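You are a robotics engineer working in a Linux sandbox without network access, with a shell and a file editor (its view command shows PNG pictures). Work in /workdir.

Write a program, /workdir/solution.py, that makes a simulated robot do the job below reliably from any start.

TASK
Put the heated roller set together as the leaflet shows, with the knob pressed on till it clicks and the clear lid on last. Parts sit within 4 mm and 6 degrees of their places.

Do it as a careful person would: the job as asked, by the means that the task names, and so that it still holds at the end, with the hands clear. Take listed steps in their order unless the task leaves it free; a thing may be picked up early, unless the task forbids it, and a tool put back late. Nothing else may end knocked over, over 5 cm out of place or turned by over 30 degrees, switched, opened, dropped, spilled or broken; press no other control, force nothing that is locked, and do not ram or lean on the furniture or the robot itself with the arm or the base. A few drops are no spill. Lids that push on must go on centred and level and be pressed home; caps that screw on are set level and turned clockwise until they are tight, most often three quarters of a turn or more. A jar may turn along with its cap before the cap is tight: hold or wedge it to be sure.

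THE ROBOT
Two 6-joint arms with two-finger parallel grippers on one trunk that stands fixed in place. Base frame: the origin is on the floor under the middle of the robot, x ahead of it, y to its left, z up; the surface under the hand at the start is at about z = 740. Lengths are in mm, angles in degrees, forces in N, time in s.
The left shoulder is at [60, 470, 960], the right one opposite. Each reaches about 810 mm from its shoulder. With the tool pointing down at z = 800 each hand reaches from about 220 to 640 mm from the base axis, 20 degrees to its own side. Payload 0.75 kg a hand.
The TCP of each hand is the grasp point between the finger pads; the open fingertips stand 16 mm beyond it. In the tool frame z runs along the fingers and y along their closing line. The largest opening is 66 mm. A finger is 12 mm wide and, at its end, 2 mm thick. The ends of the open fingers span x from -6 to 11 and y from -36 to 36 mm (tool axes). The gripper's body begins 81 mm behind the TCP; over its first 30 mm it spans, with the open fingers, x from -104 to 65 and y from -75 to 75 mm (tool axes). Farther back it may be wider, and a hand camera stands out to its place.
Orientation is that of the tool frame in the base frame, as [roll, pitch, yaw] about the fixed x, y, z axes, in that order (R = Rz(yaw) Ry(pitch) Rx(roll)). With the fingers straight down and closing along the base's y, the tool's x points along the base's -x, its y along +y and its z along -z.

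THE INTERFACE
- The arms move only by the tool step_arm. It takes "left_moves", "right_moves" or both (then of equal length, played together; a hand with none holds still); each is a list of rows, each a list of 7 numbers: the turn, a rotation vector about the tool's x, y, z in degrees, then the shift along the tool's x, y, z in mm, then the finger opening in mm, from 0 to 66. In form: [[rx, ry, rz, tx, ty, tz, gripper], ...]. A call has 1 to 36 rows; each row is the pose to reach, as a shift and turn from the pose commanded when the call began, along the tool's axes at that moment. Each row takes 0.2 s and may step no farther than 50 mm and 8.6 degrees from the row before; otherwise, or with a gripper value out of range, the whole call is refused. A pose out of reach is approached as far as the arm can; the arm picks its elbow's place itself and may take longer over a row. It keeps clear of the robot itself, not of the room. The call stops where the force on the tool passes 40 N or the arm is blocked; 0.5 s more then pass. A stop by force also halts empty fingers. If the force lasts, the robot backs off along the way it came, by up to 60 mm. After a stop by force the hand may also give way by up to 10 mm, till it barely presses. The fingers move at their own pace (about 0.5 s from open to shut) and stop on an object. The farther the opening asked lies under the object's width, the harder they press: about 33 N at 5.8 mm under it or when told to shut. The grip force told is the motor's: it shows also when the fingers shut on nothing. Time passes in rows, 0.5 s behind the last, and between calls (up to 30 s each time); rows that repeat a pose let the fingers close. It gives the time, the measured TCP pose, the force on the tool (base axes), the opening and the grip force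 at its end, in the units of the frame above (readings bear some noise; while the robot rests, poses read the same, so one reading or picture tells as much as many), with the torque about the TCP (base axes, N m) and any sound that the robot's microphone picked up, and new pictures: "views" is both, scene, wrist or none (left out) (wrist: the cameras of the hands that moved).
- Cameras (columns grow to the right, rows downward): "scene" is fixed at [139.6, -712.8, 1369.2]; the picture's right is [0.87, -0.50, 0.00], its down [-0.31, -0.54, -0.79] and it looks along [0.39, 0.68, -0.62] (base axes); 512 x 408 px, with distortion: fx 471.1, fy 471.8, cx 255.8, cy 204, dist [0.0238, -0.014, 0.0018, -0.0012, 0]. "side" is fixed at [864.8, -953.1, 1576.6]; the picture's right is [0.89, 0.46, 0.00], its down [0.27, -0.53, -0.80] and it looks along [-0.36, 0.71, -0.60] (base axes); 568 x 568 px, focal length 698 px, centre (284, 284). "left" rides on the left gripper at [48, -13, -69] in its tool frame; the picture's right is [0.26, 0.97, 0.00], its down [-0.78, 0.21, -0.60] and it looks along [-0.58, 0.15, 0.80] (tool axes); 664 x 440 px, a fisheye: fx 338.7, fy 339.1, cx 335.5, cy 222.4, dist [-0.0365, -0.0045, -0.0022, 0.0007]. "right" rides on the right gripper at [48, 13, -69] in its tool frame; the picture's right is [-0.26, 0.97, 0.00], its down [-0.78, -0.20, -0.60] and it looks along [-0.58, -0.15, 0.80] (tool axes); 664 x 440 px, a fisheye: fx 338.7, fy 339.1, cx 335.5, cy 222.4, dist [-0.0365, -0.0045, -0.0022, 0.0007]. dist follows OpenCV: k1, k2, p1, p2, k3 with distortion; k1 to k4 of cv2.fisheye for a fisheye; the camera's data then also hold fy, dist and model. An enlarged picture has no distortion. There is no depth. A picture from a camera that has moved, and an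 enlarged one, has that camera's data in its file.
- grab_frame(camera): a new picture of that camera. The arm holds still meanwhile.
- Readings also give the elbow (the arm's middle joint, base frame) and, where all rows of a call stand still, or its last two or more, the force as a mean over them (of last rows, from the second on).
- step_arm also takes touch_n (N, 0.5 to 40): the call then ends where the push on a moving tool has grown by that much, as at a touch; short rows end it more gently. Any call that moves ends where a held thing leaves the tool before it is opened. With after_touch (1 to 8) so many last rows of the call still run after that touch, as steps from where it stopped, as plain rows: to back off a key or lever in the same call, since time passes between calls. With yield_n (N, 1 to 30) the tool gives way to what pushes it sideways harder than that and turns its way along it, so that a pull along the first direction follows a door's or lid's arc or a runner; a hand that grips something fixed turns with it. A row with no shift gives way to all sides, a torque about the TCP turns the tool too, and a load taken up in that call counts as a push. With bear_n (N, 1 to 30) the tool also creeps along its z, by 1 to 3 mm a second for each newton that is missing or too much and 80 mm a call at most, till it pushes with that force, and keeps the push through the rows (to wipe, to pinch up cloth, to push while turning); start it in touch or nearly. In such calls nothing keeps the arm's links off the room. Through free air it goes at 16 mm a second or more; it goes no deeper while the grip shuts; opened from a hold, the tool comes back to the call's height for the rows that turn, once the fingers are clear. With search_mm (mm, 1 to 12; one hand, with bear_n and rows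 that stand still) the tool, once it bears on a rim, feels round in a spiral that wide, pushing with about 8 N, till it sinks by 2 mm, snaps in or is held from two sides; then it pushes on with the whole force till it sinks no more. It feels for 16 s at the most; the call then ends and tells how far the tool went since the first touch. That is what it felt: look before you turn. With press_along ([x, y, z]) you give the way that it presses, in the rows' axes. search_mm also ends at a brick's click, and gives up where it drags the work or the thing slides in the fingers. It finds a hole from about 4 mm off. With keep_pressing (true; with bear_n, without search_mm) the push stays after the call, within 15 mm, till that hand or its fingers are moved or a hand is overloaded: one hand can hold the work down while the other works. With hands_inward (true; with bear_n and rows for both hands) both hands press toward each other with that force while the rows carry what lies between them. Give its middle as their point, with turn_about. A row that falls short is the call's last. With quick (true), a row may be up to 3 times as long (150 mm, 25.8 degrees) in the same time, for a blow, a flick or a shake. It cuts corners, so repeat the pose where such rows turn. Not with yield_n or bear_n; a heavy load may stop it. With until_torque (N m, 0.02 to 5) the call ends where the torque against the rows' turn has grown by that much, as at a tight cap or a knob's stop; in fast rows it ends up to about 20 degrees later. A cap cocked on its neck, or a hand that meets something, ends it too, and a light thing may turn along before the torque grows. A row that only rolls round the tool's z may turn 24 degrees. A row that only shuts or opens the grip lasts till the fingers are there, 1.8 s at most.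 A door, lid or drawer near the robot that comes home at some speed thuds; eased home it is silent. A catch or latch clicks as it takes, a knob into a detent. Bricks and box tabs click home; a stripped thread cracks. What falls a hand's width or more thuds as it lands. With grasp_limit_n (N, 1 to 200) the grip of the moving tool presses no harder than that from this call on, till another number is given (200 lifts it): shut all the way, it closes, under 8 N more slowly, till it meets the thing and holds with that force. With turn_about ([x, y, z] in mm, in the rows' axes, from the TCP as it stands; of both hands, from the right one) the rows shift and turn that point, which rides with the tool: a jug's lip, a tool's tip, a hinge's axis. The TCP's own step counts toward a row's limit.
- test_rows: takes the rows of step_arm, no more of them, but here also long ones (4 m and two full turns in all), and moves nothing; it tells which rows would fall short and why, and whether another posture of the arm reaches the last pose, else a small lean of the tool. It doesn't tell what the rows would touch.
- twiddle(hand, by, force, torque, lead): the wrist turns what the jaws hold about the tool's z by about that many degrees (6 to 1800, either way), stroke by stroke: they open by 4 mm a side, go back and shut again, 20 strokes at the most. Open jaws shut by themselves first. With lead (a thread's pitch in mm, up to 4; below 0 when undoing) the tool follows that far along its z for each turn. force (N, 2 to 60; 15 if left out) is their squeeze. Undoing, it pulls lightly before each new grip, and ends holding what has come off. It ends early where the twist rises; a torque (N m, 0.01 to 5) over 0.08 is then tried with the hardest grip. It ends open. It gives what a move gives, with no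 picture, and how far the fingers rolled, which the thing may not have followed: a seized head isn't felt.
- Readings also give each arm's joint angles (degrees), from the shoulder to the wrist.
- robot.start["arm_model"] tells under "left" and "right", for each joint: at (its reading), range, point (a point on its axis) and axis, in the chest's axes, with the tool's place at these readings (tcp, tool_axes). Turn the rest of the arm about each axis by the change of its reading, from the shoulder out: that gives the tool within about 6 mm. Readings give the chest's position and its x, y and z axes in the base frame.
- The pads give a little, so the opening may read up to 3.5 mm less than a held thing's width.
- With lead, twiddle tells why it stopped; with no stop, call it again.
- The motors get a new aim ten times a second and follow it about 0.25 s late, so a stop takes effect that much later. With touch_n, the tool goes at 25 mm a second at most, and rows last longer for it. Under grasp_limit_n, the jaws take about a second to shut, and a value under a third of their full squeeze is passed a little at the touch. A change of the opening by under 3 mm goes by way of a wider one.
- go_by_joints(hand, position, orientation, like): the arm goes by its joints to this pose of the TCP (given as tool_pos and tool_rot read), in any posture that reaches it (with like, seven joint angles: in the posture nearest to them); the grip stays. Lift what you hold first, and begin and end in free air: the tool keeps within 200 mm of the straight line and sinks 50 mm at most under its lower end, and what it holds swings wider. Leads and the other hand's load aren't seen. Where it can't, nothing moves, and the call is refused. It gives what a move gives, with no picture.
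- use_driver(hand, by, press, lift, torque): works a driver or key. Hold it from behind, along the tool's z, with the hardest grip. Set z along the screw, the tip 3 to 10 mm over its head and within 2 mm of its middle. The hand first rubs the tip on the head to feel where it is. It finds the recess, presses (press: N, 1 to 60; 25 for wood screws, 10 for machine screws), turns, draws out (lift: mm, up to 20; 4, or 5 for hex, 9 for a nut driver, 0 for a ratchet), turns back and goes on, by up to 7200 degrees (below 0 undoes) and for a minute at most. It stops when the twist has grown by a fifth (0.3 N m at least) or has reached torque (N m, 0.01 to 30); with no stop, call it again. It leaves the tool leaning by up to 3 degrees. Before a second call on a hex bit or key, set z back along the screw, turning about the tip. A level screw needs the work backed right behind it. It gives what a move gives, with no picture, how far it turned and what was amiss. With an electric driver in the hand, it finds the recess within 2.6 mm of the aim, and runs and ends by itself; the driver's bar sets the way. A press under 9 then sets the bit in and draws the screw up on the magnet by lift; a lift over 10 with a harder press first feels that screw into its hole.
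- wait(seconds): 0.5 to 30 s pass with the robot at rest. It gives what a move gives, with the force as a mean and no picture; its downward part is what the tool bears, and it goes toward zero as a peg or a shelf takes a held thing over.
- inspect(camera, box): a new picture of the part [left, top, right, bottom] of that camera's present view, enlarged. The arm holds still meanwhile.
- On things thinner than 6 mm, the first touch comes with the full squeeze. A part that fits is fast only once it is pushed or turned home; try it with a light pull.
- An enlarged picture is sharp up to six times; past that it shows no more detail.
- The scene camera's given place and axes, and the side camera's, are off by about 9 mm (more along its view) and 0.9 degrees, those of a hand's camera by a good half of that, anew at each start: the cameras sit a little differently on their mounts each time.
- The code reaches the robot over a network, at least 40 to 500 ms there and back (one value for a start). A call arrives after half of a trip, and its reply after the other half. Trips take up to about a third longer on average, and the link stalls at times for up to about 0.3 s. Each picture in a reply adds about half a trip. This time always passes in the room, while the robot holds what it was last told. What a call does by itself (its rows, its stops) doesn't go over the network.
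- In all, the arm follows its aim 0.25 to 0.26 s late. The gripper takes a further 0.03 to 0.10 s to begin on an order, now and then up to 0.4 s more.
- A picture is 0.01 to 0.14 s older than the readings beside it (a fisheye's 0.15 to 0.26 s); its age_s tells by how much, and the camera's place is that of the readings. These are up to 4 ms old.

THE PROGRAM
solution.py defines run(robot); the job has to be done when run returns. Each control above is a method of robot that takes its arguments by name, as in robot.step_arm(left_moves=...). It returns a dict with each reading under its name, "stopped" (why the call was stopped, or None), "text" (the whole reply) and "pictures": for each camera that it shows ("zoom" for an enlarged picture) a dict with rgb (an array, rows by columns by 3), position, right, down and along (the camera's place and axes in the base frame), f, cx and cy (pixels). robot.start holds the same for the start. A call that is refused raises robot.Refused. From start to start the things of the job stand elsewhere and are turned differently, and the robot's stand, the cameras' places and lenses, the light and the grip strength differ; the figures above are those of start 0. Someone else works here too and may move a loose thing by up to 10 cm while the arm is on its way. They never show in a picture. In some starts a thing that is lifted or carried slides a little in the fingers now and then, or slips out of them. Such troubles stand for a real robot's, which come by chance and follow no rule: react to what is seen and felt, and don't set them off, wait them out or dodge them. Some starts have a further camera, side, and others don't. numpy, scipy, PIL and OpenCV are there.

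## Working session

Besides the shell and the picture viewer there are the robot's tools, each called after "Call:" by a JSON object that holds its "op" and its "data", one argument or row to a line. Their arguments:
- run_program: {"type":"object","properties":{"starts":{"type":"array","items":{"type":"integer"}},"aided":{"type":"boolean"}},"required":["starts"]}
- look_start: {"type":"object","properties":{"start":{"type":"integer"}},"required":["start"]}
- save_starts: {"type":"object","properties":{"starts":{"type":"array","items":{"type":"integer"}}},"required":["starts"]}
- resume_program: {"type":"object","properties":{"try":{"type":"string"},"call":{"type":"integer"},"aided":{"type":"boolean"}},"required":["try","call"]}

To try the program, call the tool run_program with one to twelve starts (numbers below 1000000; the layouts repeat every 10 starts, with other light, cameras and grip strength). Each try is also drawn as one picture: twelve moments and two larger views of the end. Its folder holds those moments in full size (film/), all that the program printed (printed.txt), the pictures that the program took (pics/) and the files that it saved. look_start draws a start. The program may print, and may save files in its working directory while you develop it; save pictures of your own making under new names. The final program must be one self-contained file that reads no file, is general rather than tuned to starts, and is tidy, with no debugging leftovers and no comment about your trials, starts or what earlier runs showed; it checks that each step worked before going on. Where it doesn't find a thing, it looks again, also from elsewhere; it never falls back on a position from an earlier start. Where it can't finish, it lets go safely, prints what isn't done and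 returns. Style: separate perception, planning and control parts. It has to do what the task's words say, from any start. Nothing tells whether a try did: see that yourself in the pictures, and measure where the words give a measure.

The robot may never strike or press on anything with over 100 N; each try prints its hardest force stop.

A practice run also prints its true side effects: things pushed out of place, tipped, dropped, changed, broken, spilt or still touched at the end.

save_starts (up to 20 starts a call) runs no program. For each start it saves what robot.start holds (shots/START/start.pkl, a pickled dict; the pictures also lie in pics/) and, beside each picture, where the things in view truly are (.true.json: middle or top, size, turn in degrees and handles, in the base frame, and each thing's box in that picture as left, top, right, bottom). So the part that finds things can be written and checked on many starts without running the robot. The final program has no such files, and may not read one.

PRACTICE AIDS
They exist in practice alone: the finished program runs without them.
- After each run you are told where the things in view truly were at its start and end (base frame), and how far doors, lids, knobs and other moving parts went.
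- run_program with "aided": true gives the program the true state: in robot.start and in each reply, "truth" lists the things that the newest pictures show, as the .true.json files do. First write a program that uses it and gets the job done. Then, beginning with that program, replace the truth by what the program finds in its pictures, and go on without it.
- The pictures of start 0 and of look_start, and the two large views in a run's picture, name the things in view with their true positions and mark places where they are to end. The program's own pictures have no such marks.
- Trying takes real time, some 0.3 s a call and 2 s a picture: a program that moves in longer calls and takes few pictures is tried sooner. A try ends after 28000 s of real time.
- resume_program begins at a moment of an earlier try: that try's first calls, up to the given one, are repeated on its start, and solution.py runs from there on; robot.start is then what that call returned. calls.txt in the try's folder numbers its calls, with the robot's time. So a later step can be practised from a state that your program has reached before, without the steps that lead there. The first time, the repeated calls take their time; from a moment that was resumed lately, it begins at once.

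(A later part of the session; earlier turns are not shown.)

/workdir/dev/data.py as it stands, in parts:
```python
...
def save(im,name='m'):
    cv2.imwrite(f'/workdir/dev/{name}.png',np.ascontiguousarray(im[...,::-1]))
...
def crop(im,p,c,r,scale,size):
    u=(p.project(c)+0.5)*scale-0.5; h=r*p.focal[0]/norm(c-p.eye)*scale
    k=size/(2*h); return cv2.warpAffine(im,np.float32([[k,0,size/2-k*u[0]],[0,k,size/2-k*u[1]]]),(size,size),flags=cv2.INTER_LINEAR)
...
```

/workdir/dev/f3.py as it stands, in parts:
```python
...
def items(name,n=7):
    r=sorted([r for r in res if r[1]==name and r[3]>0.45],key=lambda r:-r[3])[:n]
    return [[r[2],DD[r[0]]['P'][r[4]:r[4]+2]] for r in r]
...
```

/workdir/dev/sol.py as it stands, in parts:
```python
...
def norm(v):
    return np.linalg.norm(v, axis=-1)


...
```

View /workdir/look/w87.png

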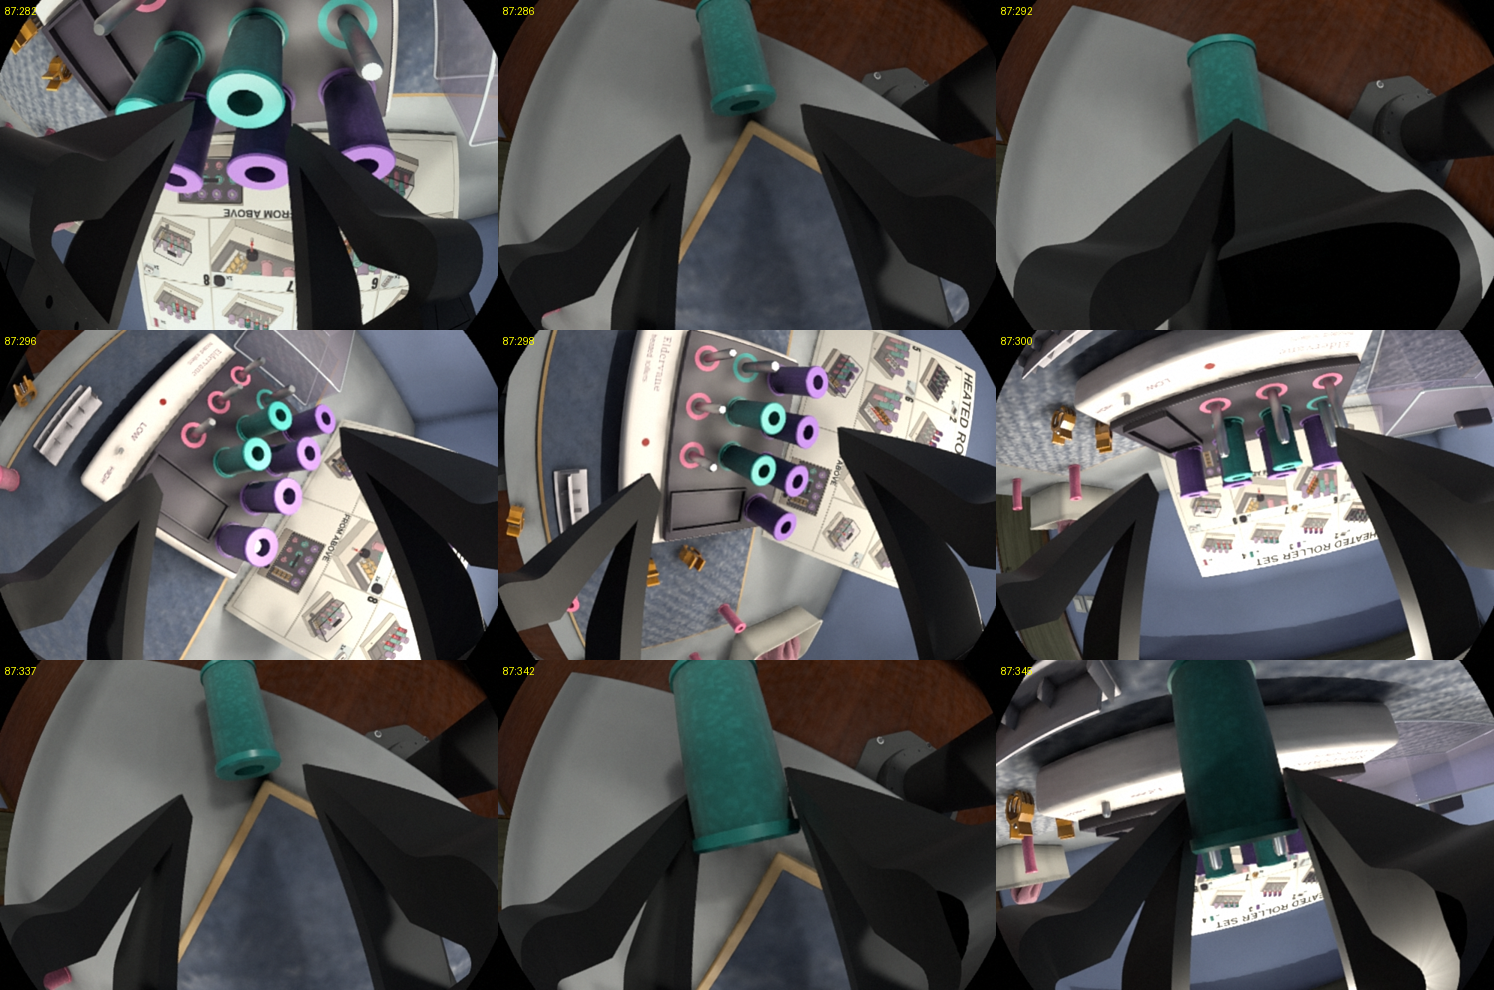

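View /workdir/look/w91a.png

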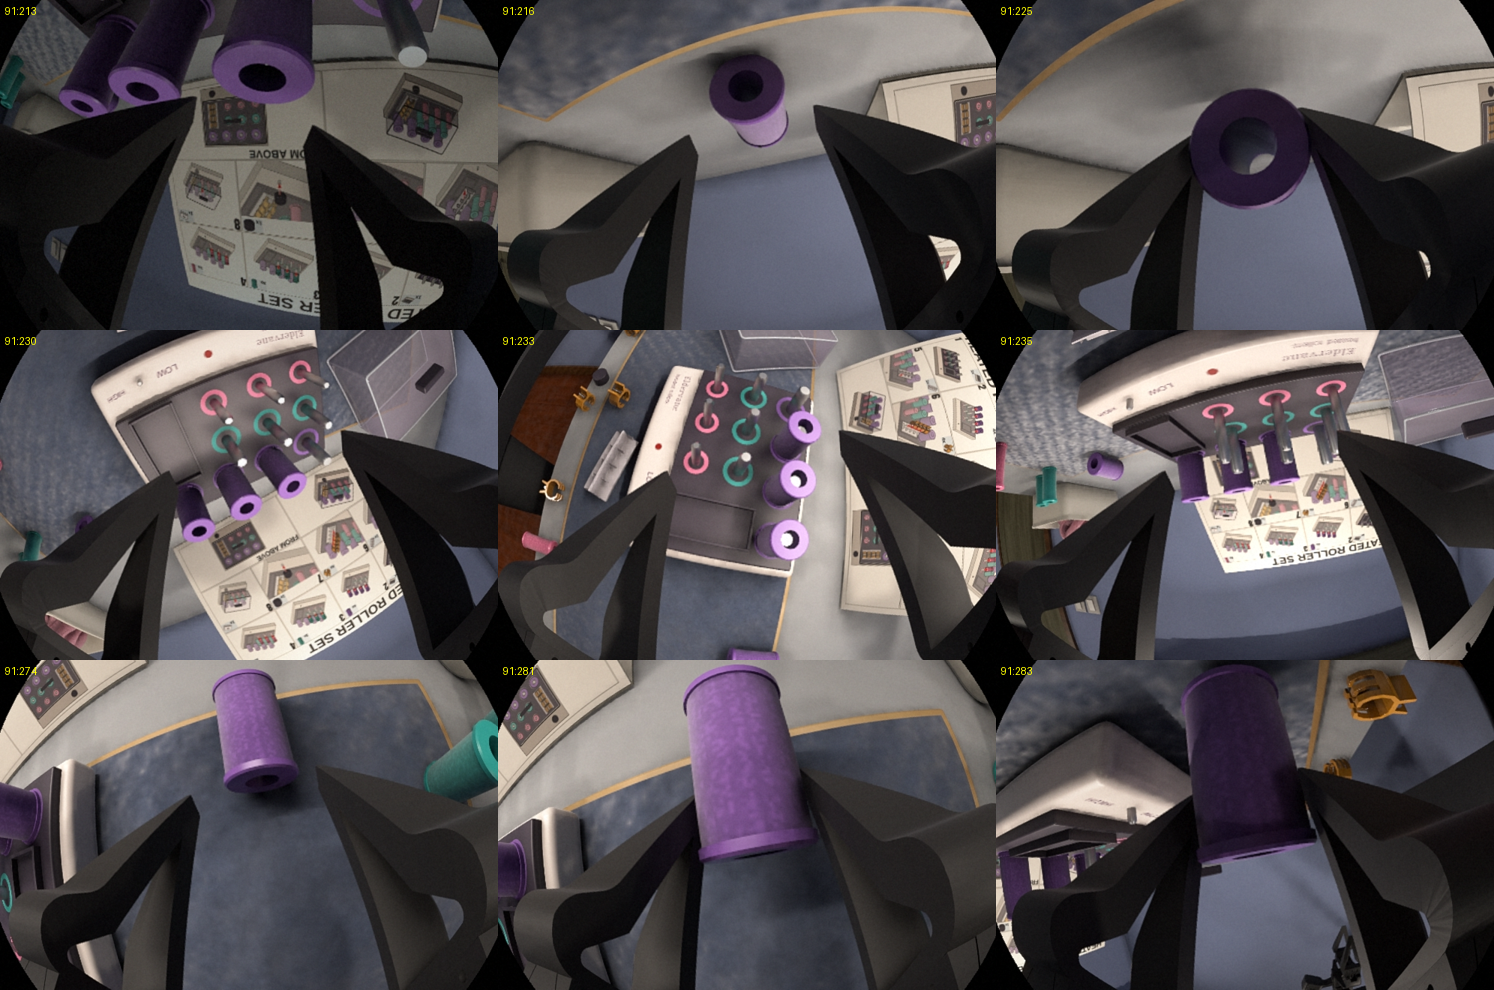

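View /workdir/look/w91b.png

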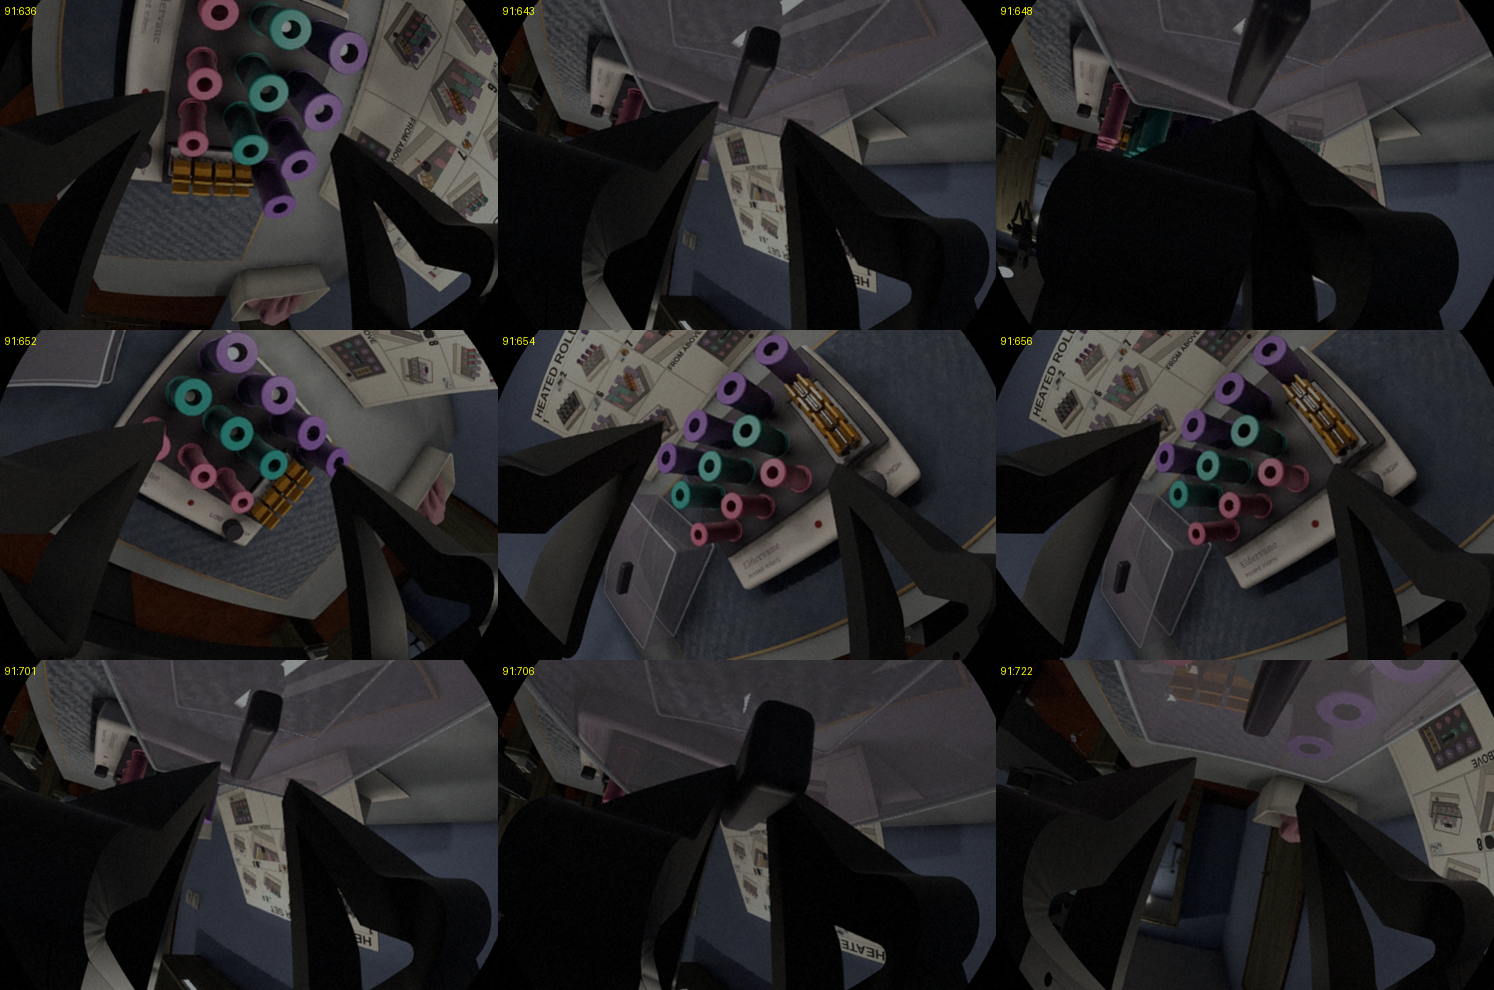

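```bash
cd /workdir && python3 - <<'E'
from PIL import Image, ImageDraw
import glob, json, numpy as np
def proj(c,P):
    R=np.array([c['right'],c['down'],c['along']]).T
    l=(P-np.array(c['position']))@R
    a=np.hypot(l[0],l[1]); th=np.arctan2(a,l[2]); d=c['dist']
    b=th*(1+d[0]*th**2+d[1]*th**4+d[2]*th**6+d[3]*th**8)
    return np.array([l[0]/a*b*c['f']+c['cx'],l[1]/a*b*c['fy']+c['cy']]),np.linalg.norm(l)
sets={87:[573,575,577,579,584,586],88:[571,573,575,578,595,615],89:[590,592,594,598,603,605],90:[632,634,636,639,647,672],
91:[636,640,643,652,654,701],92:[553,555,557,560,566,571],93:[549,551,554,556,574,582],94:[518,520,522,524,535,563],96:[607,610,612,615,624,627],125:[617,619,621,623,626,660]}
W,H=280,186
M=Image.new('RGB',(W*6,H*10))
for r,(s,ns) in enumerate(sets.items()):
    for i,n in enumerate(ns):
        f=glob.glob(f'runs/039_start{s}/pics/{n:03d}_*.png')[0]
        im=Image.open(f).convert('RGB')
        a=np.asarray(im).astype(float); a=255*(a/255)**0.7
        im=Image.fromarray(a.astype('uint8')).resize((W,H),Image.LANCZOS)
        ImageDraw.Draw(im).text((5,5),f'{s}:{n}',fill=(255,255,0))
        M.paste(im,(i*W,r*H))
M.save('look/knobs39.png')
E
```

```text
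(no output)
```

View /workdir/look/knobs39.png

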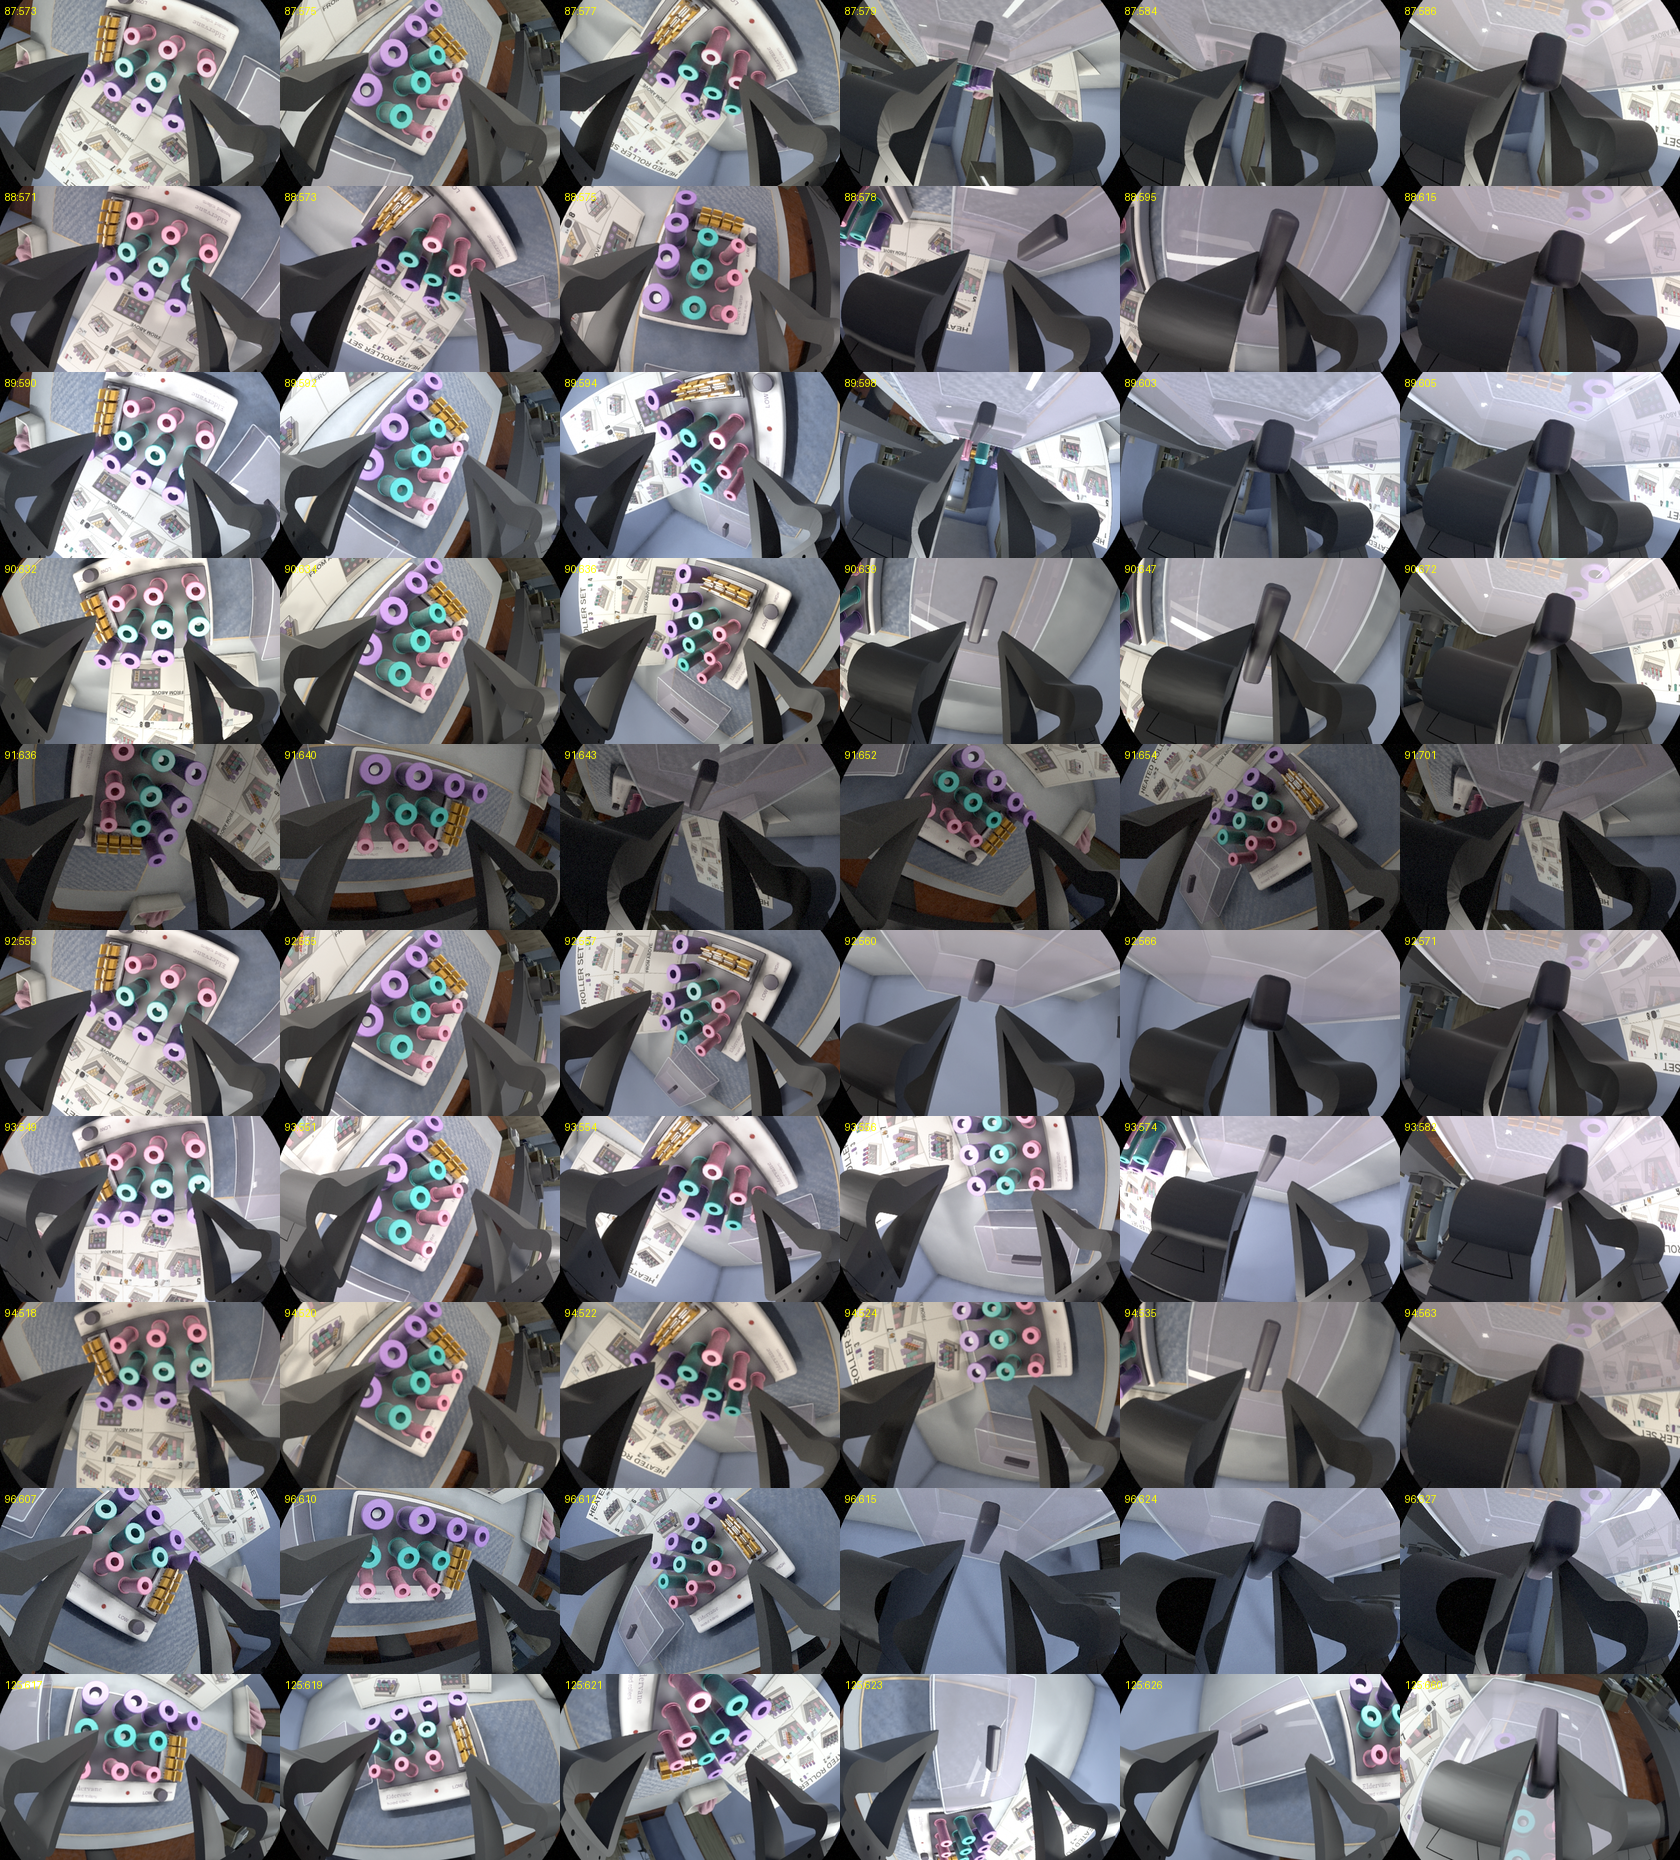

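```bash
cd /workdir && python3 - <<'E'
from PIL import Image, ImageDraw
import glob, numpy as np
ds=sorted(glob.glob('runs/039_start*'),key=lambda s:int(s.split('start')[1]))
M=Image.new('RGB',(4*480,3*420))
for i,d in enumerate(ds):
    f=sorted(glob.glob(d+'/film/*.png'))[-1]
    a=np.asarray(Image.open(f).convert('RGB')).astype(float); a=255*(a/255)**0.7
    im=Image.fromarray(a.astype('uint8')).crop((170,60,490,340)).resize((480,420),Image.LANCZOS)
    ImageDraw.Draw(im).text((5,5),d[-8:],fill=(255,255,0))
    M.paste(im,((i%4)*480,(i//4)*420))
M.save('look/ends39.png')
E
```

```text
(no output)
```

View /workdir/look/ends39.png

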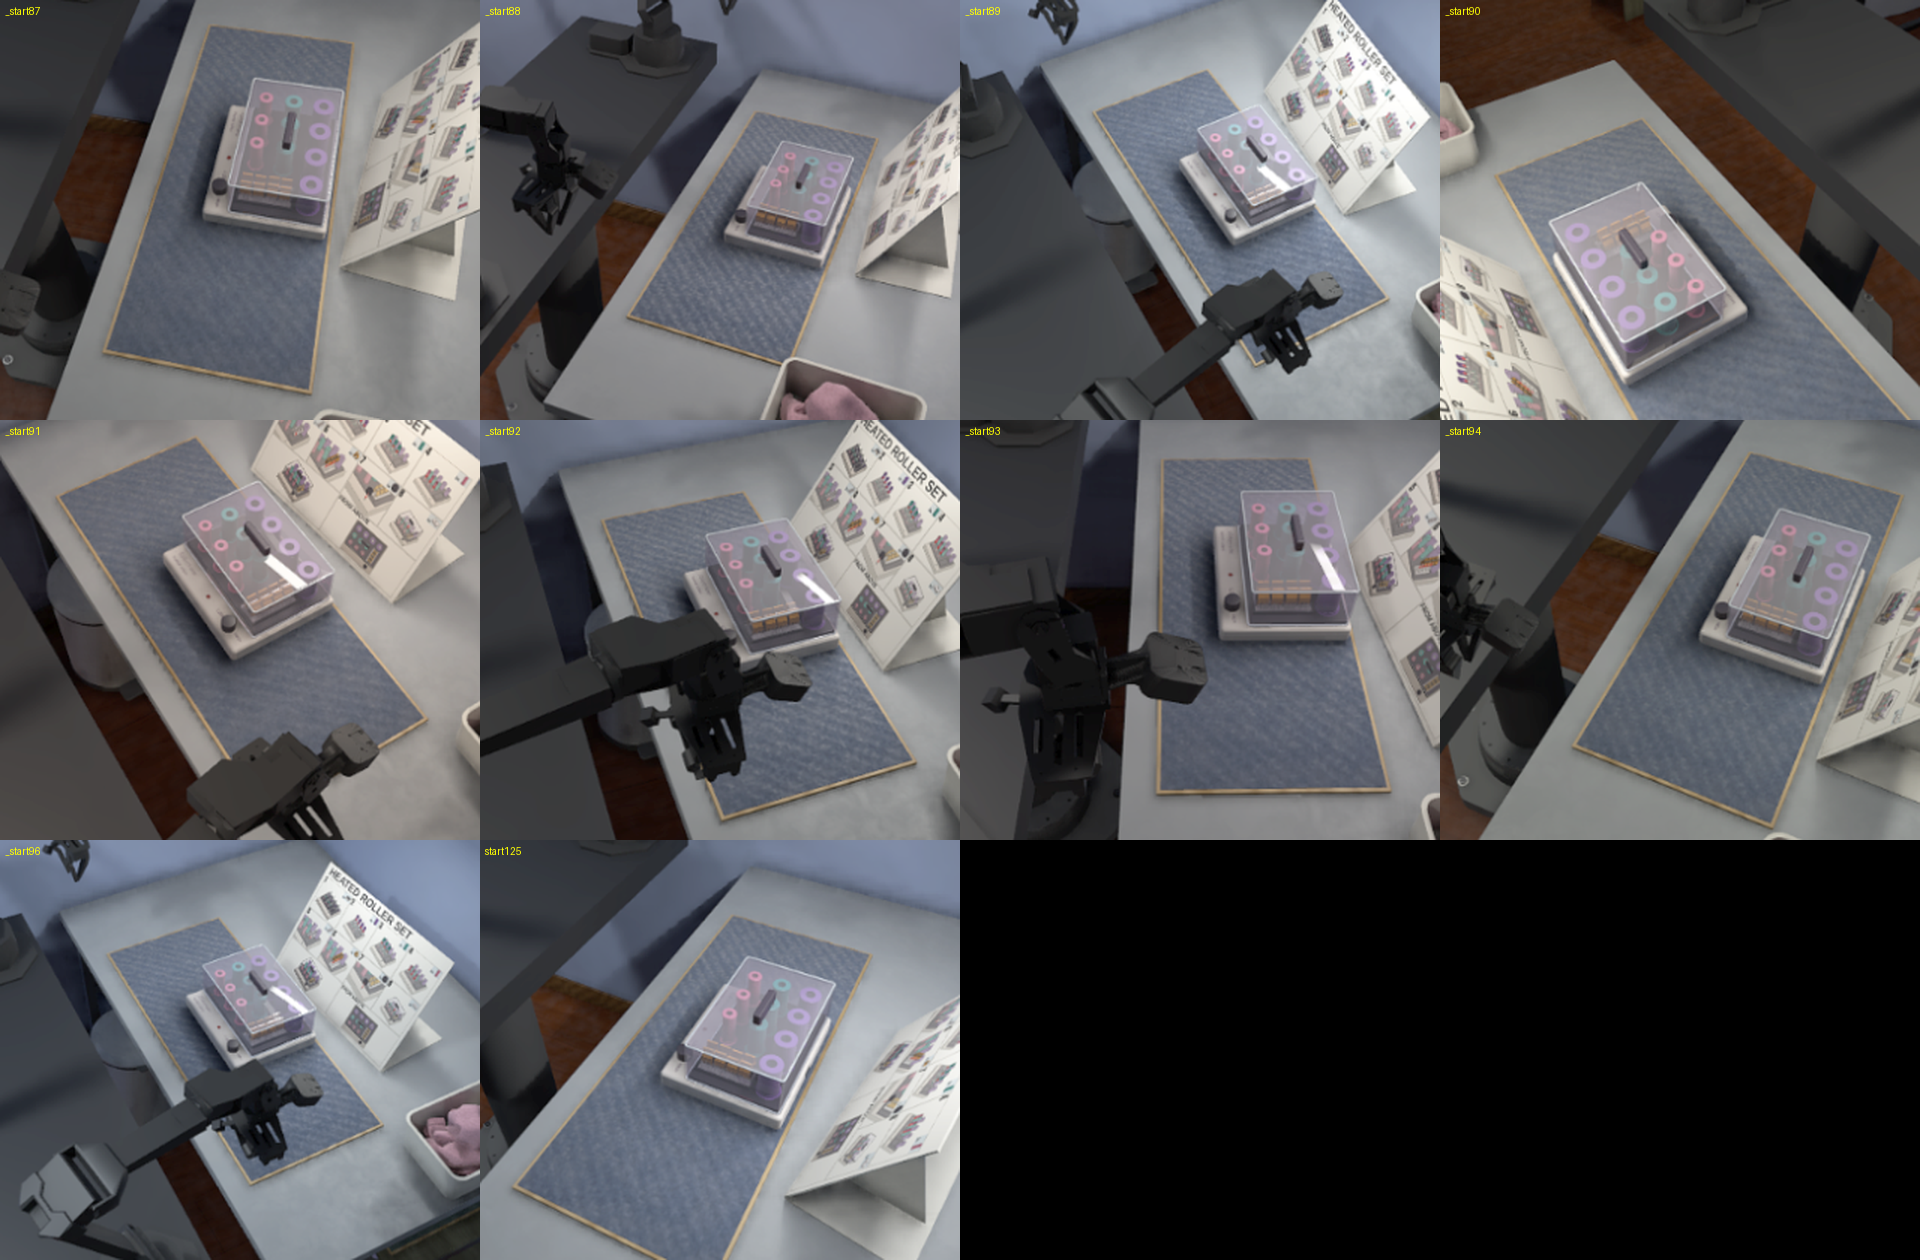

